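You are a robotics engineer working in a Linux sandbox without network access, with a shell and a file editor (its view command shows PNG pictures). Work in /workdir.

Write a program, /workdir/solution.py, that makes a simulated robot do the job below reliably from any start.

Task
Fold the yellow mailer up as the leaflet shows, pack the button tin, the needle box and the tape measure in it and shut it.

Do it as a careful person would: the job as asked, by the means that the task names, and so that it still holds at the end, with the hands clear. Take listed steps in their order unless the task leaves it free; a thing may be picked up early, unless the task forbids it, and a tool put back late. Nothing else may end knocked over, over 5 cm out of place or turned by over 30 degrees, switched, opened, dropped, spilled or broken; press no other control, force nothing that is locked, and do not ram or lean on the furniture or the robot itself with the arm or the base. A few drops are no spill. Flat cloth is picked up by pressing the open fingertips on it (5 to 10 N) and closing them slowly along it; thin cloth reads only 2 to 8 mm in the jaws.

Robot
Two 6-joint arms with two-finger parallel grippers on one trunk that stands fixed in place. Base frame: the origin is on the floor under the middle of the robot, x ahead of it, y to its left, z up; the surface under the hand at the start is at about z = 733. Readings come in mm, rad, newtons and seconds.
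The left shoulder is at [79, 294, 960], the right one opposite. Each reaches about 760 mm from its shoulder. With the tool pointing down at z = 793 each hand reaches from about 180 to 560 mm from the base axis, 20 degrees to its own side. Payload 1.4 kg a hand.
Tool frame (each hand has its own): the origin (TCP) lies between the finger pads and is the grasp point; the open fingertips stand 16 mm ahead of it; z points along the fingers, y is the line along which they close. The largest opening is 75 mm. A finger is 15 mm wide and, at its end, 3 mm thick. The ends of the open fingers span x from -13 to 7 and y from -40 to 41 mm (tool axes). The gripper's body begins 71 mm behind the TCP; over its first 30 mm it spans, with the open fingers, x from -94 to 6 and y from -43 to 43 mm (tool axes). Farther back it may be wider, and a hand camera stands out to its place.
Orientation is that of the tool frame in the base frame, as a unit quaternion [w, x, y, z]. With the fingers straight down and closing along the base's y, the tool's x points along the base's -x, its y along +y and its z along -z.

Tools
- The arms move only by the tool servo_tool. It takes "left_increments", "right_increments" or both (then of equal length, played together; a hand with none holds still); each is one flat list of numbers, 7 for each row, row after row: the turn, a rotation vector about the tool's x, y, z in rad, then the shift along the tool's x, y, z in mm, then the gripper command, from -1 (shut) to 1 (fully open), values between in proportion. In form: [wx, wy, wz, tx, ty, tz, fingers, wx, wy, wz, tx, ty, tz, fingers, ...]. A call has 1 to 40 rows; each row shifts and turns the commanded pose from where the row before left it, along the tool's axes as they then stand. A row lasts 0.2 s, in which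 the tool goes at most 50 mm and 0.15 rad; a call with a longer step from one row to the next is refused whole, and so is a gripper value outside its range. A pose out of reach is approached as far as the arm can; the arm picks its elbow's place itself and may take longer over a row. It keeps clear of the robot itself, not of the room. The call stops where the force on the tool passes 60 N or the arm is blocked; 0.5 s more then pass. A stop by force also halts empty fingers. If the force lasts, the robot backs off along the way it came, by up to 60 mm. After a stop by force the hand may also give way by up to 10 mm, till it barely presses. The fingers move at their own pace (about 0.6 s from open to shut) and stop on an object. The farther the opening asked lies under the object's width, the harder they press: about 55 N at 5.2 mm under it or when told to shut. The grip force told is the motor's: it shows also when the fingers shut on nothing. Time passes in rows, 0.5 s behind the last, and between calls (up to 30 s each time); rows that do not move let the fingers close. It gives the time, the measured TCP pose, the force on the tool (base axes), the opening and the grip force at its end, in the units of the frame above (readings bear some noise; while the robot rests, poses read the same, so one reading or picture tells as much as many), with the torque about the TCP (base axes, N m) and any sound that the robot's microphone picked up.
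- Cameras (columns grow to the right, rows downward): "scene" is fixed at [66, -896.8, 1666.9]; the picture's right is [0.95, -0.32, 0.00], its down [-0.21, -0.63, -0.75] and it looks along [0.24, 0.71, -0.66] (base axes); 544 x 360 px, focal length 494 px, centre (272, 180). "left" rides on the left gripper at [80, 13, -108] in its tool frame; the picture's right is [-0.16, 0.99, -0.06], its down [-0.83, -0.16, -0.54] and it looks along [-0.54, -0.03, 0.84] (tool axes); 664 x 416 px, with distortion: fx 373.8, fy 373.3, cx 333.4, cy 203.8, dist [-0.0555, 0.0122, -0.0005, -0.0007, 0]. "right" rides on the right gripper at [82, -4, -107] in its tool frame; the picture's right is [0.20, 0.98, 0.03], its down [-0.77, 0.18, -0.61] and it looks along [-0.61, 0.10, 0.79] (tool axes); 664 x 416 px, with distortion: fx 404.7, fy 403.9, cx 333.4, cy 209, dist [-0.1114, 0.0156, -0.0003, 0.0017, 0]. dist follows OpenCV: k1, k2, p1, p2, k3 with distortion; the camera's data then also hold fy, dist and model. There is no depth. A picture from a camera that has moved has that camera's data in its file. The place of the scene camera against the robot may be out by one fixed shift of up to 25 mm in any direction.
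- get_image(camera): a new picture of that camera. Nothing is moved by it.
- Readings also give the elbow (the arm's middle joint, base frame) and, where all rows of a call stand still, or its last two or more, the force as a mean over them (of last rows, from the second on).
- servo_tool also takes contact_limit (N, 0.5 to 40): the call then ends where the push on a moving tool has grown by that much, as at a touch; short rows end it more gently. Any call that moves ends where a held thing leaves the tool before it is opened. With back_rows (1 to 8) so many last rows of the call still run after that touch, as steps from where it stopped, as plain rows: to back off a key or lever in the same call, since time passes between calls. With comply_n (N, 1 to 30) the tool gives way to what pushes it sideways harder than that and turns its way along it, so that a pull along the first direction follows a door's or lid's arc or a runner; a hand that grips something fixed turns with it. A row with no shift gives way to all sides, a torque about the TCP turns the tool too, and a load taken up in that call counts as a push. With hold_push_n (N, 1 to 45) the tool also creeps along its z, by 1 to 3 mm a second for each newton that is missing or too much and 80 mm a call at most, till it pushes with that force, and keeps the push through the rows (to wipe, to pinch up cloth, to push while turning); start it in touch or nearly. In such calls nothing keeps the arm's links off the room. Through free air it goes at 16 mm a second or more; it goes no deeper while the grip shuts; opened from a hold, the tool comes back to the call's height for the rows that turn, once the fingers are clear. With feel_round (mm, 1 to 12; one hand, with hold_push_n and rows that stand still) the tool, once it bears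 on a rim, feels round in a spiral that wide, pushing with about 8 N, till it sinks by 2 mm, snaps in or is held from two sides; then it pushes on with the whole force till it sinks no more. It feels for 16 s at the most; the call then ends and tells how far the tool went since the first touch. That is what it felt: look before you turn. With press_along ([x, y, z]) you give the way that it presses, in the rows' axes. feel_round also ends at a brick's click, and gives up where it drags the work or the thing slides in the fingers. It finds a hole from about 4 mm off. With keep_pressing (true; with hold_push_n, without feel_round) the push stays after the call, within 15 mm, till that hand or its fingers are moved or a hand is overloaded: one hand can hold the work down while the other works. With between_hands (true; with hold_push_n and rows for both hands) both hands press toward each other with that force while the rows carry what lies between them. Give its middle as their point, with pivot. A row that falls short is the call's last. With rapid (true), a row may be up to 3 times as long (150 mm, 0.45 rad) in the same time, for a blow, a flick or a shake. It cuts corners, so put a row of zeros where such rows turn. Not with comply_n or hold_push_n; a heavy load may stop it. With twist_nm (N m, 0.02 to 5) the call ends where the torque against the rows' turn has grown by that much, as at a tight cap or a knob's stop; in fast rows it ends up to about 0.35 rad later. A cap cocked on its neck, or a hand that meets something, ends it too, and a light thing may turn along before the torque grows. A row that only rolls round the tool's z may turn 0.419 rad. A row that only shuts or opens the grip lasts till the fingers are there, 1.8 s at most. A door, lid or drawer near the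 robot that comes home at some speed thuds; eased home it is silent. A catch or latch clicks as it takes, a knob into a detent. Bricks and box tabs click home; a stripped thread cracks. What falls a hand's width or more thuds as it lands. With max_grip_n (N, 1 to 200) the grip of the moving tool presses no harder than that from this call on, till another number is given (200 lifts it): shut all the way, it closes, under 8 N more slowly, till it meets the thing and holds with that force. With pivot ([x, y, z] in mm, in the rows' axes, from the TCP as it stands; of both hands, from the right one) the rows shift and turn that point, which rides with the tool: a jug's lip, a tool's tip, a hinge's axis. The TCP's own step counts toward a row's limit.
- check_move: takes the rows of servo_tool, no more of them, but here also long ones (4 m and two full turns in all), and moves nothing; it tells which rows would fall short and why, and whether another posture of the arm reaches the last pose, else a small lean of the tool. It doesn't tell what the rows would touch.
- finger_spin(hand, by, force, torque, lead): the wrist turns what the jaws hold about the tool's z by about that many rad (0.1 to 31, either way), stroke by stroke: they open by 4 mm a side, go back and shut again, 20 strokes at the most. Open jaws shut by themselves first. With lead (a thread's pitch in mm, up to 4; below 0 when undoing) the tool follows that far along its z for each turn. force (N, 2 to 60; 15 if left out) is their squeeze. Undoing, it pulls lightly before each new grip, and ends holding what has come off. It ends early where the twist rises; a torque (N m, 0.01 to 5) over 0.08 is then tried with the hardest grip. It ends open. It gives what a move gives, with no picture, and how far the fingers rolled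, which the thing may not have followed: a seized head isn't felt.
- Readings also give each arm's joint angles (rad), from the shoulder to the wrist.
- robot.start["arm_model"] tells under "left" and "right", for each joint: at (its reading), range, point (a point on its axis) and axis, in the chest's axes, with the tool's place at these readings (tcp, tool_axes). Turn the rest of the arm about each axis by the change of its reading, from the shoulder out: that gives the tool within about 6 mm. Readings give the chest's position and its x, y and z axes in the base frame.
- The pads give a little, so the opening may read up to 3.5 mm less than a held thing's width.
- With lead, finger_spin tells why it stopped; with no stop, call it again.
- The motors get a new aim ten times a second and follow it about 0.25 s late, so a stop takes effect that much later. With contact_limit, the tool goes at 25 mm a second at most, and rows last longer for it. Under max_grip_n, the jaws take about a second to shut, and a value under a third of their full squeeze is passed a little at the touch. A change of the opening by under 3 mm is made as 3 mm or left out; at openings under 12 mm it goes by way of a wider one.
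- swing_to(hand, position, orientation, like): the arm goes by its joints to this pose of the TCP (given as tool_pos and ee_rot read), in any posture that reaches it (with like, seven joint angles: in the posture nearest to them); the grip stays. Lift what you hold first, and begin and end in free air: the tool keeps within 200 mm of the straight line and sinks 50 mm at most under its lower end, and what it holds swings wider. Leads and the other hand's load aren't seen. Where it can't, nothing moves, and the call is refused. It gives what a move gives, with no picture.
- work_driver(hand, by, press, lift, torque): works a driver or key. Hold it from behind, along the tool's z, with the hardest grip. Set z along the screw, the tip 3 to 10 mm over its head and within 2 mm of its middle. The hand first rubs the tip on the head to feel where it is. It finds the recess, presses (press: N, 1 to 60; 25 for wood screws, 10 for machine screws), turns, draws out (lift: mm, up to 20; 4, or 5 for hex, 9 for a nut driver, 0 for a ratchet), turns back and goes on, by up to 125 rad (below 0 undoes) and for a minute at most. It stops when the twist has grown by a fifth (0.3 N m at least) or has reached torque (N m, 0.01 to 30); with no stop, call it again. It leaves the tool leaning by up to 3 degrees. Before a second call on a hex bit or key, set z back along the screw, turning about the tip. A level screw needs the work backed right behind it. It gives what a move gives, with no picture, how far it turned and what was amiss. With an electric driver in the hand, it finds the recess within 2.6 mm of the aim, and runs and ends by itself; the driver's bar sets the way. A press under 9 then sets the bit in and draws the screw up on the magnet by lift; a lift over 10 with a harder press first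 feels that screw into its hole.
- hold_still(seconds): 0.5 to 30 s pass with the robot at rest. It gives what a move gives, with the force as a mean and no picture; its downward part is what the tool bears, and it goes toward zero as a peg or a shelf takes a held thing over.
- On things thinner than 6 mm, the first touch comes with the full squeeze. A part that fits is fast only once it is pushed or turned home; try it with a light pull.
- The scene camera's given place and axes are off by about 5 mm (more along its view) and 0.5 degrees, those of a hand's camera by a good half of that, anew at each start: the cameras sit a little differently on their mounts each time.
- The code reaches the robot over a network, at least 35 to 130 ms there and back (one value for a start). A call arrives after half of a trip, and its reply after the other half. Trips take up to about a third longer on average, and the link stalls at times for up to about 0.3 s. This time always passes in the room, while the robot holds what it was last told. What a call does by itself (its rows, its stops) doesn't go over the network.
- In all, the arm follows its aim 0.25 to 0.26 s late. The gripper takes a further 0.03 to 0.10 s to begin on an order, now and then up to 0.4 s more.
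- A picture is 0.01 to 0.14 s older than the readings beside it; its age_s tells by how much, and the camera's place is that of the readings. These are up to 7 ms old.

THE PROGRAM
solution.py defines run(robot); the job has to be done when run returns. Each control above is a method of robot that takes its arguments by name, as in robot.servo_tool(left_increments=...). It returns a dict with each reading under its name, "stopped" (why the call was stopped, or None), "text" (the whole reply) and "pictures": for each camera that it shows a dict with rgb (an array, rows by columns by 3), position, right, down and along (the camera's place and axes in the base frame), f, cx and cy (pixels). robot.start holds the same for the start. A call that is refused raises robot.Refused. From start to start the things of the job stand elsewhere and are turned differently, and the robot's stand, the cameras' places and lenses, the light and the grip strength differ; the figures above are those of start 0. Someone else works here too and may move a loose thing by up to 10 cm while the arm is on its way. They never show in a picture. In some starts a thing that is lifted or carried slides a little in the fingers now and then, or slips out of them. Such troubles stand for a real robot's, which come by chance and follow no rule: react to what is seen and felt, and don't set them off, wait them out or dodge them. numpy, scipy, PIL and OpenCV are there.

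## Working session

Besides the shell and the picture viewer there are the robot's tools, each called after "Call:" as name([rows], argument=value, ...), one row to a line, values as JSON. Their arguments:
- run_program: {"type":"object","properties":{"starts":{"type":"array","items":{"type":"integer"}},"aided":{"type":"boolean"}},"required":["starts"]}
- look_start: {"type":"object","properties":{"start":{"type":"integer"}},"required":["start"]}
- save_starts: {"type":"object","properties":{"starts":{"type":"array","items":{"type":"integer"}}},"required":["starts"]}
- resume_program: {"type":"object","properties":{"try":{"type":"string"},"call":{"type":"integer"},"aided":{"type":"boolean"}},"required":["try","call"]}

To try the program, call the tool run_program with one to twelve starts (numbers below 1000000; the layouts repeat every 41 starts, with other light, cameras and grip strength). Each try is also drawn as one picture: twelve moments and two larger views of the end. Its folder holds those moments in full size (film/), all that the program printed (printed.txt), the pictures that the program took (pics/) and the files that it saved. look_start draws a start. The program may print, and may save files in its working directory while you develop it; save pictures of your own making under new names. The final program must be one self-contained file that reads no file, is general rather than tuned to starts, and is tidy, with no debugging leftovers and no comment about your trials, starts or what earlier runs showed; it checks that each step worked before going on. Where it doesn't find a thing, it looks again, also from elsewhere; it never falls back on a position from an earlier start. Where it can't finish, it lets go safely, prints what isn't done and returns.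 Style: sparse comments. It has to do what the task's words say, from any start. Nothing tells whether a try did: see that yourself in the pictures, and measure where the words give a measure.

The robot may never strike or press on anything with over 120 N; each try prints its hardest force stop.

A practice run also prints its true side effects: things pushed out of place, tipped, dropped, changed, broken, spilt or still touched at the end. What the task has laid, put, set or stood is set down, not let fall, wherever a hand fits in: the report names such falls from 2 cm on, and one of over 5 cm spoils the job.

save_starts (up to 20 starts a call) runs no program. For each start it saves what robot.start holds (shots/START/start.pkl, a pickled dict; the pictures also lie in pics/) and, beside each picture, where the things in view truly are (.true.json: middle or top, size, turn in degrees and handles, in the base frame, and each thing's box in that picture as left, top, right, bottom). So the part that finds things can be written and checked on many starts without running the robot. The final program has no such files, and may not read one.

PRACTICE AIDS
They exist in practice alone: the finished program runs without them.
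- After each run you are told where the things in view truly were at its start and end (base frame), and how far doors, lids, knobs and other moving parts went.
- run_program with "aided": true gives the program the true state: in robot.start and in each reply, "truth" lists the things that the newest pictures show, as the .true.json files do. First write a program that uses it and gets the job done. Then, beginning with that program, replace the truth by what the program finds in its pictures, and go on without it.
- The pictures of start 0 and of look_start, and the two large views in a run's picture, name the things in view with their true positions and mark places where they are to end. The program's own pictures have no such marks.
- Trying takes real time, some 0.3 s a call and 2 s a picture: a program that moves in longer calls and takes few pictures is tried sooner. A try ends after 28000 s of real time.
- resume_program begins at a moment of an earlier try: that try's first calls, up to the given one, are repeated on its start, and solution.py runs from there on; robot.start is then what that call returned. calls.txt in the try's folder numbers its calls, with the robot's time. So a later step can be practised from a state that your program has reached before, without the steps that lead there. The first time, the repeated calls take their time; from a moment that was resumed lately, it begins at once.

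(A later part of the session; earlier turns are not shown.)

```bash
cd /workdir; cat > solution.py <<'E'
import numpy as np, pickle
from scipy.spatial.transform import Rotation as Rot
def q2R(q): return Rot.from_quat([q[1],q[2],q[3],q[0]]).as_matrix()
DOWN=np.diag([-1.,1,-1])
def rz(a): return Rot.from_euler('z',a,degrees=True).as_matrix()
def ry(a): return Rot.from_euler('y',a,degrees=True).as_matrix()
def rx(a): return Rot.from_euler('x',a,degrees=True).as_matrix()
def run(robot):
    st=[robot.start]
    cmd={h:(np.array(robot.start[h+'_tool_pos']),q2R(robot.start[h+'_ee_rot'])) for h in ('left','right')}
    def move(h,p,R,g=1):
        p=np.array(p,float)
        p0,R0=cmd[h]
        w=Rot.from_matrix(R0.T@R).as_rotvec()
        n=int(max(1,np.ceil(np.linalg.norm(p-p0)/30),np.ceil(np.linalg.norm(w)/0.12)))
        rows=[];Rc=R0
        for i in range(n):
            rows+=list(w/n)+list(Rc.T@(p-p0)/n)+[g]
            Rc=Rc@Rot.from_rotvec(w/n).as_matrix()
        r=robot.servo_tool(**{h+'_increments':[float(x) for x in rows]})
        cmd[h]=(p,R); st[0]=r
        print(h,p,'->',r[h+'_tool_pos'],np.degrees(Rot.from_matrix(q2R(r[h+'_ee_rot'])@R.T).as_rotvec()).round(2),r[h+'_force'],r['stopped'],list(r['pictures']),r['t'])
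        return r
    r=move('left',[480,60,1000],rz(-10)@ry(-25)@DOWN); print(r['text'])
    r=robot.get_image(camera='left'); print(r['text'])
    move('left',[560,60,980],rz(-10)@ry(-25)@DOWN)
    robot.get_image(camera='left')
    move('left',[340,204,950],DOWN)
    move('right',[380,0,1000],ry(30)@DOWN)
    robot.get_image(camera='right')
    move('right',[380,-100,900],DOWN)
    for i in range(3): move('right',[380,-100,900],DOWN)
    move('left',[380,150,850],DOWN,-1)
    robot.get_image(camera='left')
    move('right',[380,-20,860],rz(90)@ry(-50)@DOWN)
    robot.get_image(camera='right')
    move('left',[380,150,850],rz(-90)@DOWN,0)
    robot.get_image(camera='right')
    move('left',[380,150,850],rz(-90)@DOWN,-1)
    robot.get_image(camera='right')
    robot.get_image(camera='scene')
E
```

```text
(no output)
```

Call:
run_program(starts=[0], aided=true)

```text
start 0: the program ran to its end; ended at 20 s after 20 calls; force stops 0; side effects: none; picture: runs/004_start0/film.png
truly, at the start (base frame, mm): yellow mailer middle [418.0, -3.0, 735.0], turned -28.0 degrees; button tin middle [293.0, 209.0, 746.0], turned -171.0 degrees; yellow mailer inside top [420.0, 1.0, 736.0], turned -28.0 degrees; needle box middle [635.0, 321.0, 744.0], turned 172.0 degrees; tape measure middle [477.0, -244.0, 743.0], turned -159.0 degrees; yellow mailer left lid wing middle [404.0, 200.0, 735.0], turned to 0.0 degrees (shut 90.0, open 0.0); yellow mailer left back ear middle [351.0, 129.0, 735.0], turned to 0.0 degrees (shut 90.0, open 0.0); yellow mailer left wall top middle [279.0, 70.0, 735.0], turned to 0.0 degrees (shut 90.0, open 0.0); yellow mailer left inner wall middle [252.0, 84.0, 735.0], turned to 0.0 degrees (shut 90.0, open 0.0); yellow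 mailer left outer wall middle [306.0, 56.0, 735.0], turned to -0.0 degrees (shut 90.0, open 0.0); yellow mailer front wall middle [378.0, -79.0, 735.0], turned to 0.0 degrees (shut 90.0, open 0.0); yellow mailer left front ear middle [271.0, -22.0, 735.0], turned to -0.0 degrees (shut 90.0, open 0.0); yellow mailer lid middle [498.0, 149.0, 735.0], turned to -0.0 degrees (shut 90.0, open 0.0); yellow mailer back wall middle [458.0, 74.0, 735.0], turned to -0.0 degrees (shut 90.0, open 0.0); yellow mailer tuck flap middle [536.0, 221.0, 735.0], turned to -0.0 degrees (shut 90.0, open 0.0); yellow mailer right front ear middle [485.0, -135.0, 735.0], turned to -0.0 degrees (shut 90.0, open 0.0)
truly, at the end (base frame, mm): yellow mailer middle [418.0, -3.0, 735.0], turned -28.0 degrees; button tin middle [293.0, 209.0, 746.0], turned -171.0 degrees; yellow mailer inside top [420.0, 1.0, 736.0], turned -28.0 degrees; needle box middle [635.0, 321.0, 744.0], turned 172.0 degrees; tape measure middle [477.0, -244.0, 743.0], turned -159.0 degrees; yellow mailer left back ear middle [351.0, 129.0, 735.0], turned to 0.0 degrees (shut 90.0, open 0.0); yellow mailer front wall middle [378.0, -79.0, 735.0], turned to 0.0 degrees (shut 90.0, open 0.0); yellow mailer left lid wing middle [404.0, 200.0, 735.0], turned to 0.0 degrees (shut 90.0, open 0.0); yellow mailer left wall top middle [279.0, 70.0, 735.0], turned to 0.0 degrees (shut 90.0, open 0.0); yellow mailer left outer wall middle [306.0, 56.0, 735.0], turned to -0.0 degrees (shut 90.0, open 0.0); yellow mailer left inner wall middle [252.0, 84.0, 735.0], turned to 0.0 degrees (shut 90.0, open 0.0); yellow mailer right front ear middle [485.0, -135.0, 735.0], turned to -0.0 degrees (shut 90.0, open 0.0); yellow mailer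 back wall middle [458.0, 74.0, 735.0], turned to -0.0 degrees (shut 90.0, open 0.0); yellow mailer left front ear middle [271.0, -22.0, 735.0], turned to -0.0 degrees (shut 90.0, open 0.0); yellow mailer lid middle [498.0, 149.0, 735.0], turned to -0.0 degrees (shut 90.0, open 0.0); yellow mailer right outer wall middle [529.0, -62.0, 735.0], turned to -0.0 degrees (shut 90.0, open 0.0)
truly, parts that move: yellow mailer left lid wing turns from 90 (shut) to 0 (open) degrees: 0 at the start, 0 to 0 on the way, 0 at the end; yellow mailer left back ear turns from 90 (shut) to 0 (open) degrees: 0 at the start, 0 to 0 on the way, 0 at the end; yellow mailer left wall top turns from 90 (shut) to 0 (open) degrees: 0 at the start, 0 to 0 on the way, 0 at the end; yellow mailer left inner wall turns from 90 (shut) to 0 (open) degrees: 0 at the start, 0 to 0 on the way, 0 at the end; yellow mailer left outer wall turns from 90 (shut) to 0 (open) degrees: -0 at the start, -0 to -0 on the way, -0 at the end; yellow mailer front wall turns from 90 (shut) to 0 (open) degrees: 0 at the start, 0 to 0 on the way, 0 at the end; yellow mailer left front ear turns from 90 (shut) to 0 (open) degrees: -0 at the start, -0 to -0 on the way, -0 at the end; yellow mailer lid turns from 90 (shut) to 0 (open) degrees: -0 at the start, -0 to -0 on the way, -0 at the end
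left [ 480.   60. 1000.] -> [481.2, 58.8, 1000.3] [-0.23  0.1  -0.04] [-7.9, 5.5, -3.7] None [] 2.0
t: 2.0
left_tool_pos: [481.2, 58.8, 1000.3]
left_ee_rot: [0.215, 0.085, 0.973, -0.021]
left_force: [-7.9, 5.5, -3.7]
left_wrist_torque: [-0.1, 0.01, 0.01]
left_opening: 75.0
left_grasp_force: 0.0
left_joint angles: [0.541, 0.675, 0.0, 0.846, 1.208, 1.719, 0.335]
left_elbow: [219.0, 205.0, 1166.0]
right_tool_pos: [307.8, -126.8, 981.0]
right_ee_rot: [-0.002, -0.002, 1.0, 0.002]
right_force: [0.1, 0.5, -0.1]
right_wrist_torque: [-0.01, -0.04, 0.01]
right_opening: 75.0
right_grasp_force: 0.1
right_joint angles: [0.532, 0.26, 0.0, 1.527, 1.358, 1.566, 0.531]
right_elbow: [135.9, -255.1, 1215.1]
left joints allow a turn about the tool's z of: [2.443, -1.745]
chest position: [-0.1, -0.1, 959.9]
chest axes: [[1.0, 0.0, 0.0], [0.0, 1.0, 0.0], [0.0, 0.0, 1.0]]
taken
left [560.  60. 980.] -> [521.9, 58.3, 991.2] [ 0.17 -0.41  0.06] [-2.0, 0.9, -0.3] None [] 3.0
left [340. 204. 950.] -> [300.7, 202.9, 959.2] [ 0.34 -0.46  0.23] [3.0, -1.2, 0.4] None [] 5.5
right [ 380.    0. 1000.] -> [325.6, -101.7, 985.3] [  0.25 -23.23   0.05] [-5.6, -3.8, -3.2] None [] 6.4
right [ 380. -100.  900.] -> [364.0, -195.2, 892.0] [  0.35 -22.48   0.  ] [4.5, 2.3, 1.0] None [] 8.0
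right [ 380. -100.  900.] -> [364.0, -195.3, 891.8] [  0.23 -22.49   0.  ] [0.2, 1.0, -0.2] None [] 8.8
right [ 380. -100.  900.] -> [364.0, -195.3, 891.8] [  0.23 -22.49   0.  ] [0.6, 0.3, -0.4] None [] 9.5
right [ 380. -100.  900.] -> [364.0, -195.3, 891.8] [  0.23 -22.49   0.  ] [1.1, 0.9, 0.3] None [] 10.3
left [380. 150. 850.] -> [337.2, 150.4, 858.9] [0.34 0.34 0.11] [-2.1, 1.7, -0.3] None [] 11.8
right [380. -20. 860.] -> [378.4, -117.7, 854.8] [  0.21 -22.96  -0.18] [-4.4, -0.5, 0.2] None [] 15.5
left [380. 150. 850.] -> [339.7, 150.1, 857.3] [0.32 0.32 0.16] [1.5, -1.4, 0.5] None [] 18.9
left [380. 150. 850.] -> [339.8, 150.3, 857.4] [0.32 0.32 0.08] [1.4, 0.6, -0.4] None [] 19.9
```

```bash
cd /workdir; ls runs/004_start0 runs/004_start0/*/; cat runs/004_start0/calls.txt | cut -c1-300; cat > mont.py <<'E'
import cv2,numpy as np,sys,glob
def mont(files,out,cols=2,scale=1.0):
    ims=[cv2.imread(f) for f in files]
    h=max(i.shape[0] for i in ims); w=max(i.shape[1] for i in ims)
    o=[]
    for f,i in zip(files,ims):
        c=np.zeros((h,w,3),np.uint8); c[:i.shape[0],:i.shape[1]]=i
        c=cv2.resize(c,None,fx=scale,fy=scale,interpolation=cv2.INTER_AREA if scale<1 else cv2.INTER_CUBIC)
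        cv2.putText(c,f.split('/')[-1][:-4],(3,14),0,0.5,(0,0,0),3);cv2.putText(c,f.split('/')[-1][:-4],(3,14),0,0.5,(255,255,255),1)
        o.append(c)
    while len(o)%cols: o.append(o[0]*0)
    cv2.imwrite(out,np.vstack([np.hstack(o[i:i+cols]) for i in range(0,len(o),cols)]))
if __name__=='__main__':
    mont(sys.argv[3:],'/workdir/pics/m.png',int(sys.argv[1]),float(sys.argv[2]))
E
python3 mont.py 2 1 runs/004_start0/pics/*.png
```

```text
runs/004_start0:
calls.txt
film
film.png
pics
printed.txt
solution.py

runs/004_start0/film/:
00_0s.png
01_0s.png
02_5s.png
03_5s.png
04_12s.png
05_12s.png
06_19s.png
07_19s.png
08_20s.png
09_20s.png
10_20s.png
11_20s.png

runs/004_start0/pics/:
000_left.json
000_left.png
000_right.json
000_right.png
000_scene.json
000_scene.png
002_left.json
002_left.png
004_left.json
004_left.png
008_right.json
008_right.png
015_left.json
015_left.png
017_right.json
017_right.png
020_right.json
020_right.png
022_right.json
022_right.png
023_scene.json
023_scene.png
1 2.0 s servo_tool
2 2.0 s get_image
3 3.0 s servo_tool
4 3.0 s get_image
5 5.5 s servo_tool
6 6.4 s servo_tool
7 6.5 s get_image
8 8.0 s servo_tool
9 8.8 s servo_tool
10 9.5 s servo_tool
11 10.3 s servo_tool
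12 11.8 s servo_tool
13 11.9 s get_image
14 15.5 s servo_tool
15 15.5 s get_image
16 18.9 s servo_tool
17 18.9 s get_image
18 19.9 s servo_tool
19 19.9 s get_image
20 20.0 s get_image
```

View /workdir/pics/m.png

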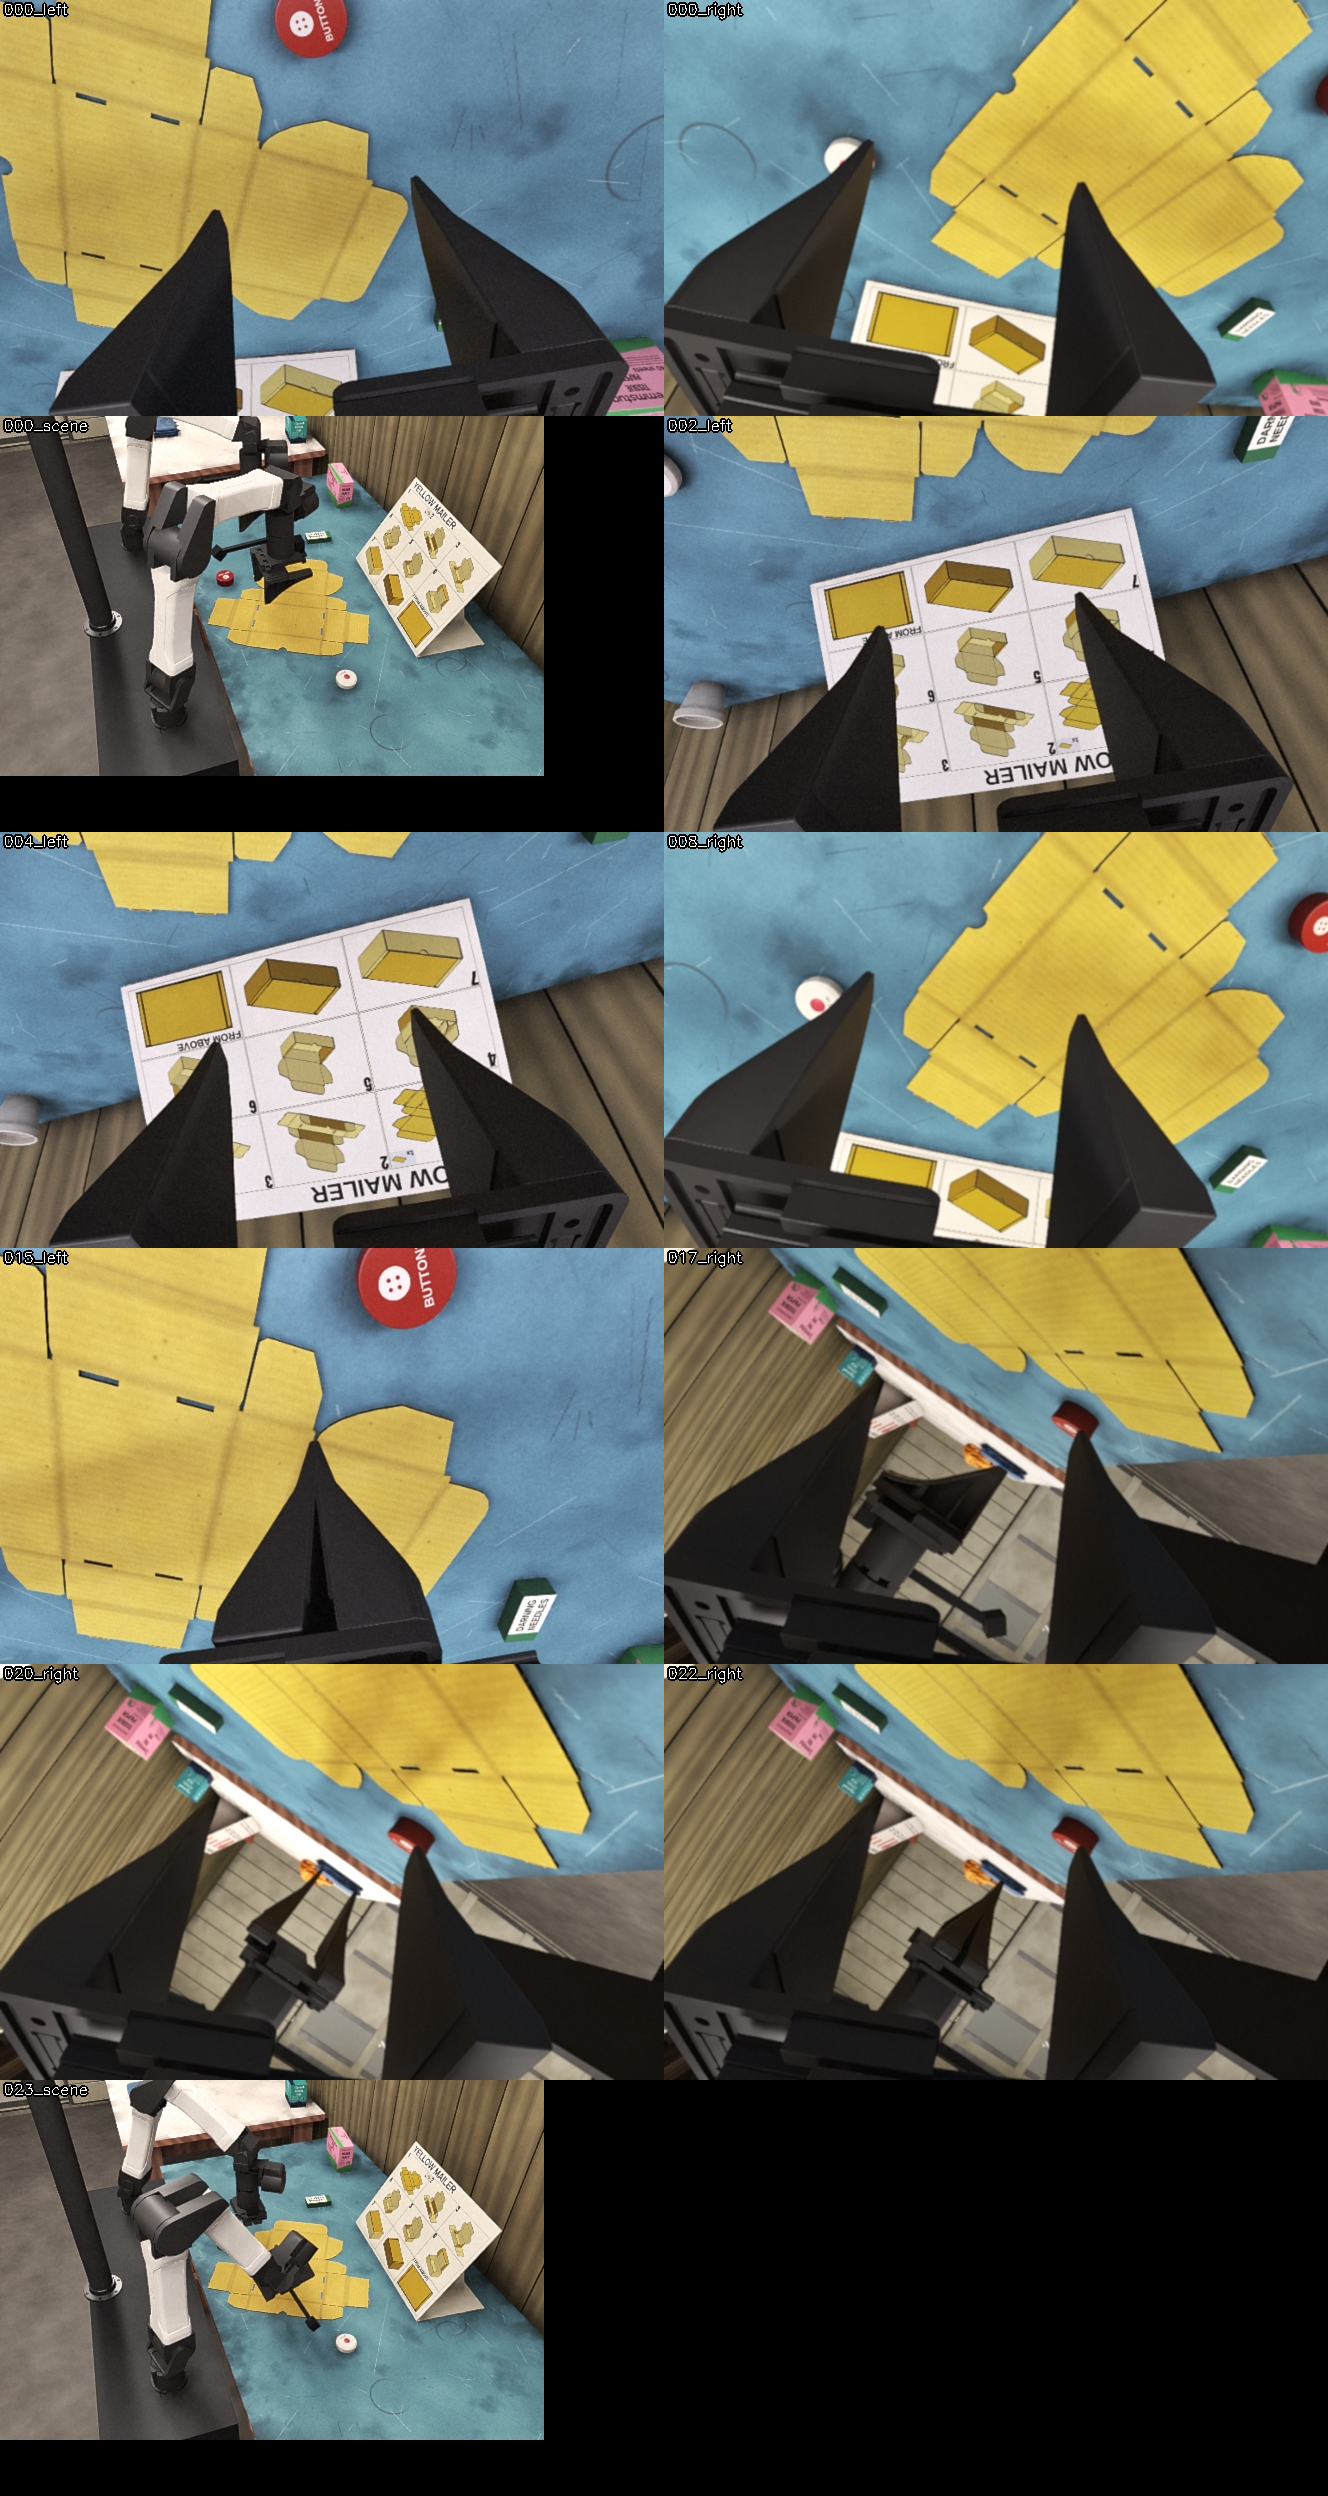

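View /workdir/runs/004_start0/film.png

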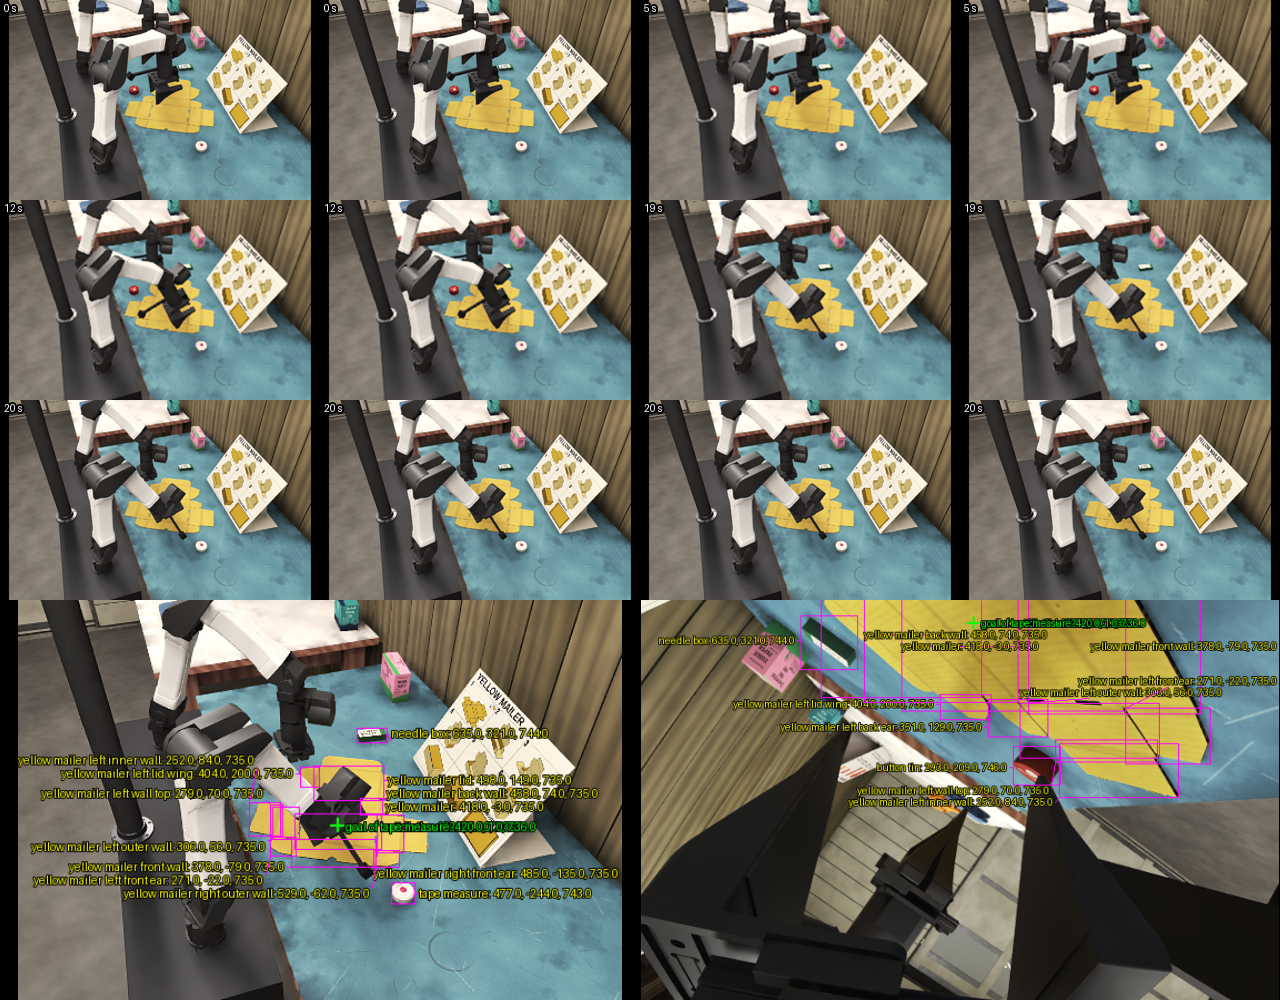

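```bash
mkdir -p /workdir/src; cd /workdir; cat > t2.py <<'E'
import pickle,numpy as np
from scipy.spatial.transform import Rotation as Rot
np.set_printoptions(precision=2,suppress=True,linewidth=200)
for s in (0,1,2,3,7):
    d=pickle.load(open(f'shots/{s}/start.pkl','rb'))
    print(s,d['chest position'],d['chest axes'], d['left_tool_pos'],d['right_tool_pos'])
    for h in ('left','right'):
        m=d['arm_model'][h]
        P=np.array(m['point']+[m['tcp']]);A=np.array(m['axis']+m['tool_axes']);at=m['at']
        q=[0,0,0,np.pi/2,0,np.pi/2,0]
        for j in range(7):
            if j==2: continue
            R=Rot.from_rotvec(A[j]*(q[j]-at[j])).as_matrix()
            P[j+1:]=(P[j+1:]-P[j])@R.T+P[j];A[j+1:]=A[j+1:]@R.T
        print(h,P.ravel());
        if s==0: print(A.ravel())
        c=d['pictures'][h];q=d[h+'_ee_rot'];R=Rot.from_quat(q[1:]+q[:1]).as_matrix()
        print('   cam',R.T@(np.array(c['position'])-d[h+'_tool_pos']),R.T@c['along'],c['f'],c['rgb'].shape)
    print(d['pictures']['scene']['rgb'].shape,d['pictures']['scene']['f'],d['pictures']['scene']['position'])
E
python3 t2.py
```

```text
0 [-0.1, -0.1, 959.9] [[1.0, 0.0, 0.0], [0.0, 1.0, 0.0], [0.0, 0.0, 1.0]] [338.4, 204.2, 945.3] [307.8, -126.7, 980.9]
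left [ 60.   300.   -40.9   80.03 300.02   0.    80.03 300.02   0.    79.98 299.92 263.95 324.96 299.96 323.96 398.95 300.02 363.53 434.26 299.99 324.   565.25 299.99 279.95]
[ 0.  0. -1.  0.  1.  0.  0.  0.  0.  0.  1. -0.  0.  1. -0.  0. -0.  1. -1. -0. -0.  0.  0. -1. -0.  1.  0.  1.  0.  0.]
   cam [  80.39   11.94 -107.62] [-0.54 -0.03  0.84] 373.8 (416, 664, 3)
right [  60.   -300.    -40.9    80.   -299.96    0.     80.   -299.96    0.     79.94 -299.98  263.99  324.97 -299.98  324.05  399.03 -300.02  363.54  434.27 -299.98  324.11  565.34 -299.96  280.11]
[ 0.  0.  1.  0.  1.  0.  0.  0.  0.  0.  1. -0.  0.  1. -0.  0. -0. -1.  1. -0.  0.  0. -0. -1. -0.  1. -0.  1. -0.  0.]
   cam [  82.35   -4.65 -106.19] [-0.61  0.1   0.79] 404.7 (416, 664, 3)
(360, 544, 3) 494.5 [  66.  -896.8 1666.9]
1 [-0.0, -0.1, 960.2] [[1.0, 0.0, 0.0], [0.0, 1.0, 0.0], [0.0, 0.0, 1.0]] [255.3, 473.9, 979.4] [317.3, -102.9, 972.4]
left [ 60.   300.   -40.9   80.01 299.99   0.    80.01 299.99   0.    79.96 299.94 263.97 324.98 299.98 323.99 398.9  299.97 363.55 434.29 300.   324.02 565.22 299.98 280.05]
   cam [  85.81    2.23 -107.11] [-0.6  -0.08  0.79] 351.3 (416, 664, 3)
right [  60.   -300.    -40.9    79.94 -299.97    0.     79.94 -299.97    0.     80.05 -299.99  264.01  324.99 -299.94  324.    398.96 -299.94  363.49  434.29 -300.03  324.01  565.28 -299.93  279.97]
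   cam [  81.53   -5.08 -109.07] [-0.58  0.09  0.81] 355.9 (416, 664, 3)
(360, 544, 3) 494.5 [ -120.7 -1283.8  1810.5]
2 [-0.0, 0.2, 960.2] [[1.0, -0.0001, 0.0], [0.0001, 1.0, 0.0], [0.0, 0.0, 1.0]] [292.0, 160.6, 976.2] [315.8, -110.3, 944.7]
left [ 60.   300.   -40.9   79.99 299.98  -0.    79.99 299.98  -0.    79.99 300.03 264.04 325.05 300.02 323.98 398.97 300.06 363.49 434.36 299.99 323.98 565.32 299.99 280.02]
   cam [  83.97    5.45 -109.84] [-0.59 -0.01  0.81] 414.2 (416, 664, 3)
right [  60.   -300.    -40.9    80.06 -299.97    0.     80.06 -299.97    0.     79.98 -300.02  264.01  325.02 -299.99  324.05  399.04 -300.03  363.52  434.32 -300.05  324.05  565.4  -300.05  280.  ]
   cam [  85.39   -5.87 -105.3 ] [-0.59  0.05  0.81] 344.1 (416, 664, 3)
(360, 544, 3) 494.5 [-146.4 -860.7 2210.3]
3 [0.1, 0.2, 960.0] [[1.0, -0.0004, 0.0], [0.0004, 1.0, 0.0], [0.0, 0.0, 1.0]] [354.3, 177.4, 932.2] [256.5, -94.9, 1013.4]
left [ 60.   300.   -40.9   80.03 299.97   0.    80.03 299.97   0.    79.97 300.   264.03 324.96 300.02 324.02 398.98 299.96 363.52 434.26 300.05 324.02 565.24 300.02 280.06]
   cam [  80.29    7.67 -105.18] [-0.68 -0.01  0.74] 371.3 (416, 664, 3)
right [  60.   -300.    -40.9    80.   -300.04    0.     80.   -300.04    0.     79.93 -299.95  263.97  324.97 -300.02  324.    398.93 -300.    363.5   434.27 -300.02  324.05  565.23 -300.06  280.02]
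   cam [  75.91   -6.52 -104.77] [-0.63  0.06  0.77] 381.5 (416, 664, 3)
(360, 544, 3) 463.9 [ 124.1 -688.3 1377.5]
7 [0.0, -0.0, 959.8] [[1.0, -0.0003, 0.0], [0.0003, 1.0, 0.0], [0.0, 0.0, 1.0]] [300.9, 144.0, 1015.1] [258.0, -464.8, 1014.9]
left [ 60.   300.   -40.9   80.05 299.98  -0.    80.05 299.98  -0.    79.97 299.98 264.02 324.96 299.95 324.02 398.98 300.05 363.54 434.27 300.09 324.07 565.31 300.05 279.98]
   cam [  83.4     4.58 -106.71] [-0.56 -0.11  0.82] 341.0 (416, 664, 3)
right [  60.   -300.    -40.9    79.97 -300.02    0.     79.97 -300.02    0.     80.04 -299.95  263.98  325.02 -299.96  324.01  399.02 -299.96  363.44  434.34 -299.97  324.04  565.38 -299.96  280.01]
   cam [  84.09   -4.71 -108.83] [-0.64  0.13  0.76] 409.2 (416, 664, 3)
(360, 544, 3) 492.4 [  66.2  594.9 1339.1]
```

```bash
cd /workdir; cat > src/kin.py <<'E'
import numpy as np
import cv2
from scipy.optimize import least_squares
from scipy.spatial.transform import Rotation as Rot

HANDS = ('left', 'right')
SIDE = {'left': 1.0, 'right': -1.0}
DOWN = np.diag([-1.0, 1.0, -1.0])
LOW = np.array([-2.583, -1.536, 0.035, -1.536, 0.035, -2.059])
HIGH = np.array([3.019, 2.059, 3.054, 1.536, 3.107, 2.059])
FLANGE = np.array([[0.0, 0, 1], [0, 1, 0], [-1, 0, 0]])
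FORE, FORE_LEAN = np.hypot(245, 60), np.arctan2(60, 245)


def vec(*a):
    return np.array(a, float)


def unit(v):
    return np.asarray(v, float) / np.linalg.norm(v)


def rx(deg):
    c, s = np.cos(np.radians(deg)), np.sin(np.radians(deg))
    return np.array([[1, 0, 0], [0, c, -s], [0, s, c]])


def ry(deg):
    c, s = np.cos(np.radians(deg)), np.sin(np.radians(deg))
    return np.array([[c, 0, s], [0, 1, 0], [-s, 0, c]])


def rz(deg):
    c, s = np.cos(np.radians(deg)), np.sin(np.radians(deg))
    return np.array([[c, -s, 0], [s, c, 0], [0, 0, 1]])


def turn(w):
    return cv2.Rodrigues(np.asarray(w, float))[0]


def turn_of(R):
    return Rot.from_matrix(R).as_rotvec()


def from_quat(q):
    return Rot.from_quat([q[1], q[2], q[3], q[0]]).as_matrix()


def chain(hand, q):
    """Points on the six joint axes, the axes, and the tool's place and axes."""
    s, d = SIDE[hand], np.degrees(q)
    R0 = rz(-s * d[0])
    p0 = vec(60, 300 * s, 960)
    p1 = p0 + 20 * R0[:, 0]
    R1 = R0 @ ry(d[1])
    p2 = p1 + 264 * R1[:, 2]
    R2 = R1 @ ry(d[2] - 90)
    p3 = p2 + R2 @ vec(245, 0, 60)
    R3 = R2 @ ry(d[3])
    p4 = p3 + 74 * R3[:, 0]
    R4 = R3 @ rz(s * (d[4] - 90))
    R = R4 @ rx(-s * d[5]) @ FLANGE
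    axes = [vec(0, 0, -s), R0[:, 1], R0[:, 1], R0[:, 1], s * R3[:, 2], -s * R4[:, 0]]
    return np.array([p0, p1, p2, p3, p4, p4]), np.array(axes), p4 + R @ vec(44, 0, 166.3), R


def solve_arm(hand, p, R):
    """Joint angles for a tool pose, and the room (rad) left to the nearest limit."""
    s = SIDE[hand]
    w = p - R @ vec(44, 0, 166.3) - vec(60, 300 * s, 960)
    yaw = np.arctan2(w[1], w[0])
    L = rz(-np.degrees(yaw)) @ R
    side, pitch = np.arcsin(np.clip(L[1, 2], -1, 1)), np.arctan2(-L[2, 2], L[0, 2])
    X = (ry(np.degrees(pitch)) @ rz(np.degrees(side))).T @ L @ FLANGE.T
    r, z = np.hypot(w[0], w[1]) - 20 - 74 * np.cos(pitch), w[2] + 74 * np.sin(pitch)
    span = np.hypot(r, z)
    bend = np.arccos(np.clip((span ** 2 - 264 ** 2 - FORE ** 2) / (2 * 264 * FORE), -1, 1))
    q1 = np.arctan2(r, z) - np.arctan2(FORE * np.sin(bend), 264 + FORE * np.cos(bend))
    q2 = bend + FORE_LEAN
    q = vec(-s * yaw, q1, q2, pitch - q1 - q2 + np.pi / 2, np.pi / 2 + s * side,
            -s * np.arctan2(X[2, 1], X[1, 1]))
    return q, min((q - LOW).min(), (HIGH - q).min(), (264 + FORE - span) / 100)
E
cat > t3.py <<'E'
import sys,pickle; sys.path.insert(0,'src')
from kin import *
np.set_printoptions(precision=3,suppress=True,linewidth=200)
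d=pickle.load(open('shots/1/start.pkl','rb'))
for h in HANDS:
    q=np.delete(d[h+'_joint angles'],2)
    print(q,chain(h,q)[2],d[h+'_tool_pos'],solve_arm(h,np.array(d[h+'_tool_pos']),from_quat(d[h+'_ee_rot'])))
print(solve_arm('left',vec(481.2, 58.8, 1000.3),from_quat([0.215, 0.085, 0.973, -0.021])))
print(solve_arm('left',vec(521.9, 58.3, 991.2),from_quat([0.215, 0.085, 0.973, -0.021])))
# leaflet corners, table edge from scene cam
import json
def ray(c,u,v): return np.array(c['along'])+(u-c['cx'])/c['f']*np.array(c['right'])+(v-c['cy'])/c['f']*np.array(c['down'])
c=json.load(open('shots/0/pics/000_scene.json'))
for u,v in [(356,142),(419,240),(246,355),(203,215)]:
    r=ray(c,u,v);print(c['position']+r*(733-c['position'][2])/r[2])
for p,R in [([640,60,900],ry(-45)@DOWN),([680,-40,900],ry(-45)@DOWN)]:
    print(solve_arm('left',vec(*p),R),solve_arm('right',vec(*p),R))
# top-down montage
out=[]
for s in range(41):
    d=pickle.load(open(f'shots/{s}/start.pkl','rb'));c=d['pictures']['scene']
    X,Y=np.meshgrid(np.arange(1000,50,-5.),np.arange(650,-650,-5.),indexing='ij')
    P=np.stack([X,Y,X*0+731],-1)-c['position']
    z=P@c['along'];u=P@c['right']/z*c['f']+c['cx'];v=P@c['down']/z*c['f']+c['cy']
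    im=cv2.remap(np.array(c['rgb'])[:,:,::-1],u.astype('f4'),v.astype('f4'),1).copy()
    for x in (200,400,600,800): cv2.line(im,(0,(1000-x)//5),(260,(1000-x)//5),(0,0,255))
    cv2.putText(im,str(s),(3,14),0,0.5,(255,255,255),1)
    out.append(im)
out.append(out[0]*0)
cv2.imwrite('pics/m.png',np.vstack([np.hstack(out[i*6:i*6+6]) for i in range(7)]))
E
python3 t3.py
```

```text
[-0.62   0.082  1.744  1.309  1.587 -0.62 ] [254.87  473.838 979.226] [255.3, 473.9, 979.4] (array([-0.62 ,  0.081,  1.744,  1.308,  1.587, -0.62 ]), np.float64(0.22824889484194455))
[0.578 0.337 1.461 1.342 1.564 0.576] [ 316.815 -102.513  972.229] [317.3, -102.9, 972.4] (array([0.577, 0.338, 1.459, 1.343, 1.565, 0.575]), np.float64(0.19297611577333318))
(array([0.541, 0.677, 0.846, 1.208, 1.718, 0.336]), np.float64(0.2348188131734969))
(array([0.499, 1.026, 0.24 , 1.459, 1.702, 0.297]), np.float64(-0.011327384188884935))
[702.689 184.252 733.   ]
[ 675.67  -231.996  733.   ]
[ 178.943 -392.2    733.   ]
[182.533  24.653 733.   ]
(array([0.453, 1.037, 0.737, 0.635, 1.885, 0.331]), np.float64(0.15853165997765245)) (array([0.63 , 1.308, 0.24 , 0.914, 2.001, 0.476]), np.float64(-0.47434316022945266))
(array([0.567, 1.319, 0.24 , 0.882, 1.961, 0.423]), np.float64(-0.6708239534364566)) (array([0.453, 1.303, 0.24 , 0.866, 1.886, 0.332]), np.float64(-0.2714640058830412))
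```

View /workdir/pics/m.png

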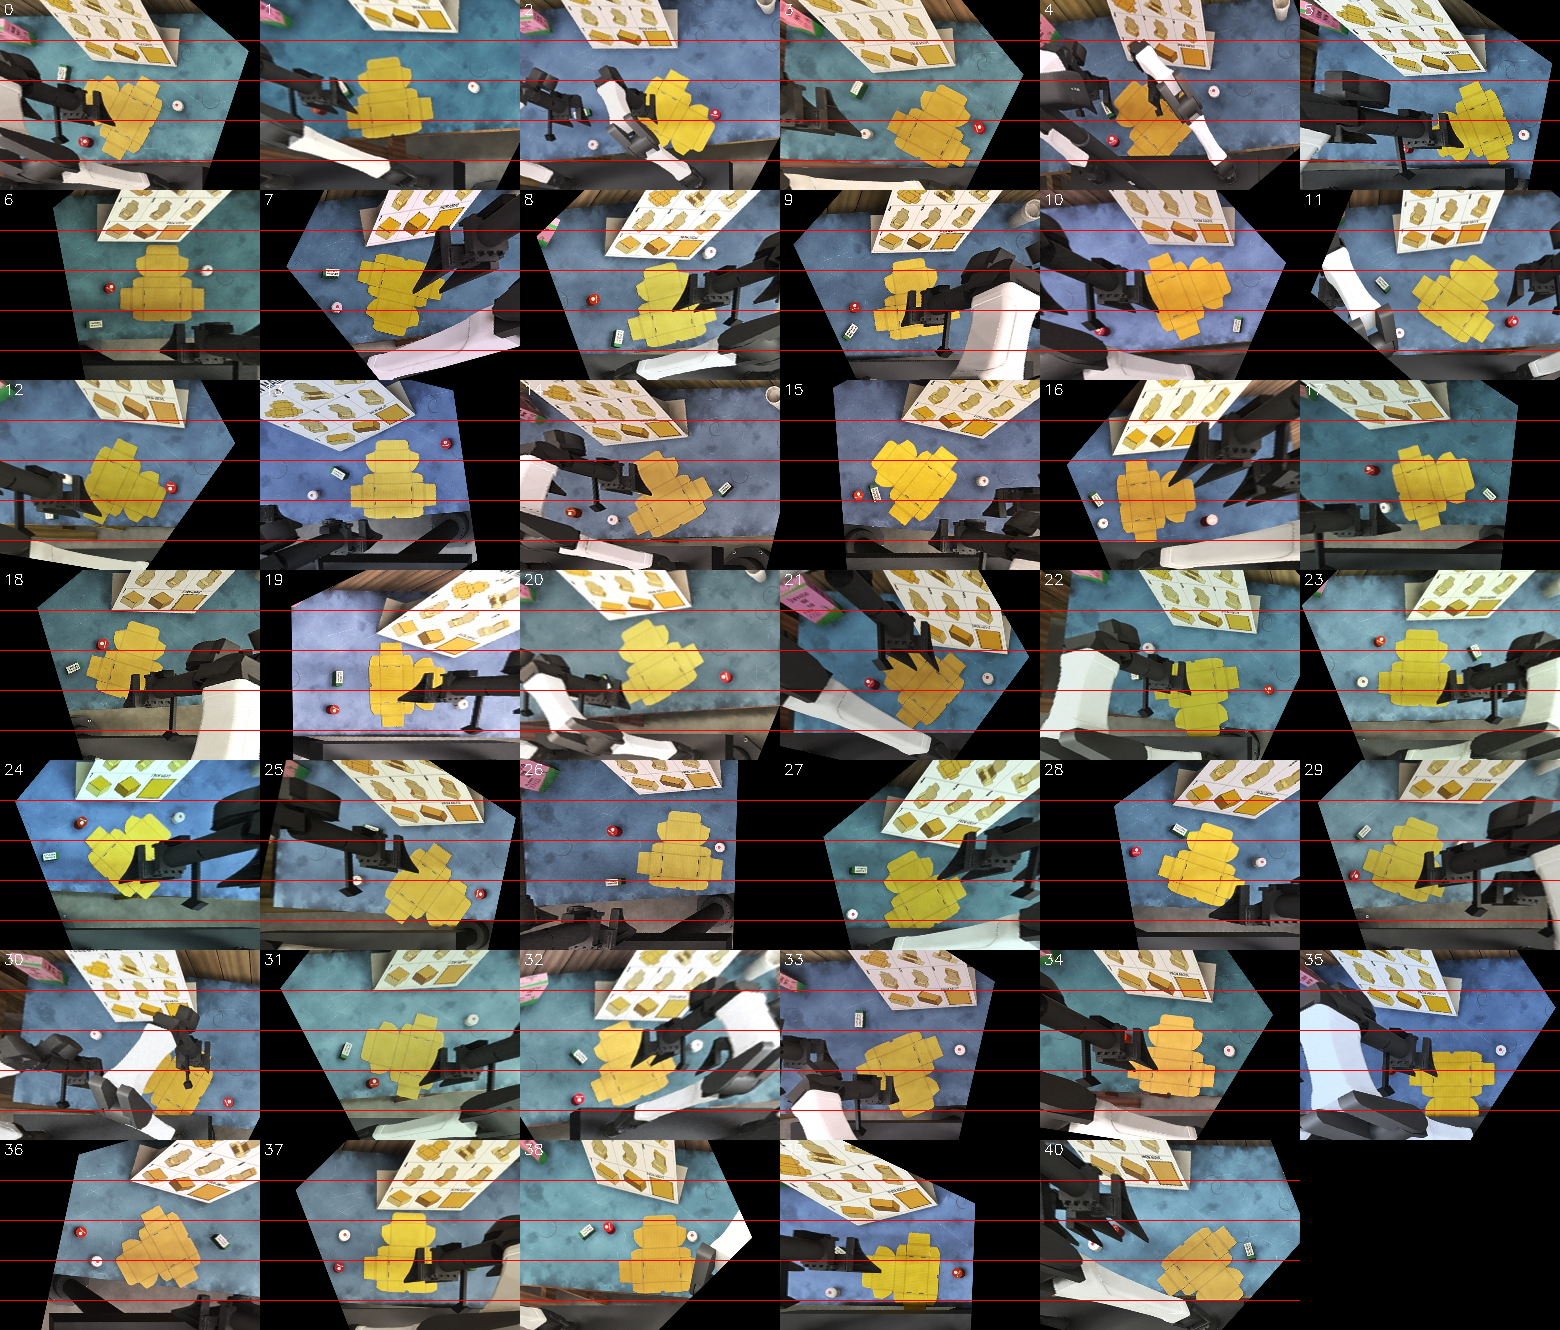

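```bash
cd /workdir; cat > src/e1.py <<'E'
np.set_printoptions(precision=2,suppress=True,linewidth=200)
def run(robot):
    cmd={h:(np.array(robot.start[h+'_tool_pos']),from_quat(robot.start[h+'_ee_rot'])) for h in HANDS}
    def move(h,p,R,g=1,**kw):
        p=np.array(p,float)
        p0,R0=cmd[h]
        w=turn_of(R0.T@R)
        n=int(max(1,np.ceil(np.linalg.norm(p-p0)/25),np.ceil(np.linalg.norm(w)/0.12)))
        rows=[];Rc=R0
        for i in range(n):
            rows+=list(w/n)+list(Rc.T@(p-p0)/n)+[g]
            Rc=Rc@turn(w/n)
        r=robot.servo_tool(**{h+'_increments':[float(x) for x in rows]},**kw)
        cmd[h]=(p,R)
        print(h,p,round(solve_arm(h,p,R)[1],2),'->',r[h+'_tool_pos']-p,np.degrees(turn_of(from_quat(r[h+'_ee_rot'])@R.T)),r[h+'_force'],r['stopped'],r['t'],[l for l in r['text'].split('\n') if not l.startswith(('left','right','chest','t:'))])
        return r
    for y in (-150,-280):
        for x,z in ((560,900),(620,1000)):
            move('right',[x,y,z],ry(-35)@DOWN)
            robot.get_image(camera='right')
    move('right',[400,-250,900],DOWN,-1)
    for i in range(10): move('right',[400+0.5*i,-250,900],DOWN,-1)
    for i in range(4):
        move('right',[400,-250,880],DOWN,-1)
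        move('right',[400,-250,900],DOWN,-1)
    move('right',[400,-250,770],DOWN,-1)
    for z in range(756,726,-3): move('right',[400,-250,z],DOWN,-1)
    for i in range(3): move('right',[400,-250,z],DOWN,-1)
    move('left',cmd['left'][0]+[0,10,0],DOWN,-1)
    move('right',[400,-250,z],DOWN,-1)
    for z in range(732,757,6): move('right',[400,-250,z],DOWN,-1)
    move('right',[400,-250,770],DOWN,-1)
    move('right',[400,-250,730],DOWN,-1)
    move('right',[400,-250,770],DOWN,-1)
    r=move('right',[400,-250,730],DOWN,-1,contact_limit=4)
    print(r['text'])
    move('right',[400,-250,770],DOWN,-1)
E
cat src/kin.py src/e1.py > solution.py
```

```text
(no output)
```

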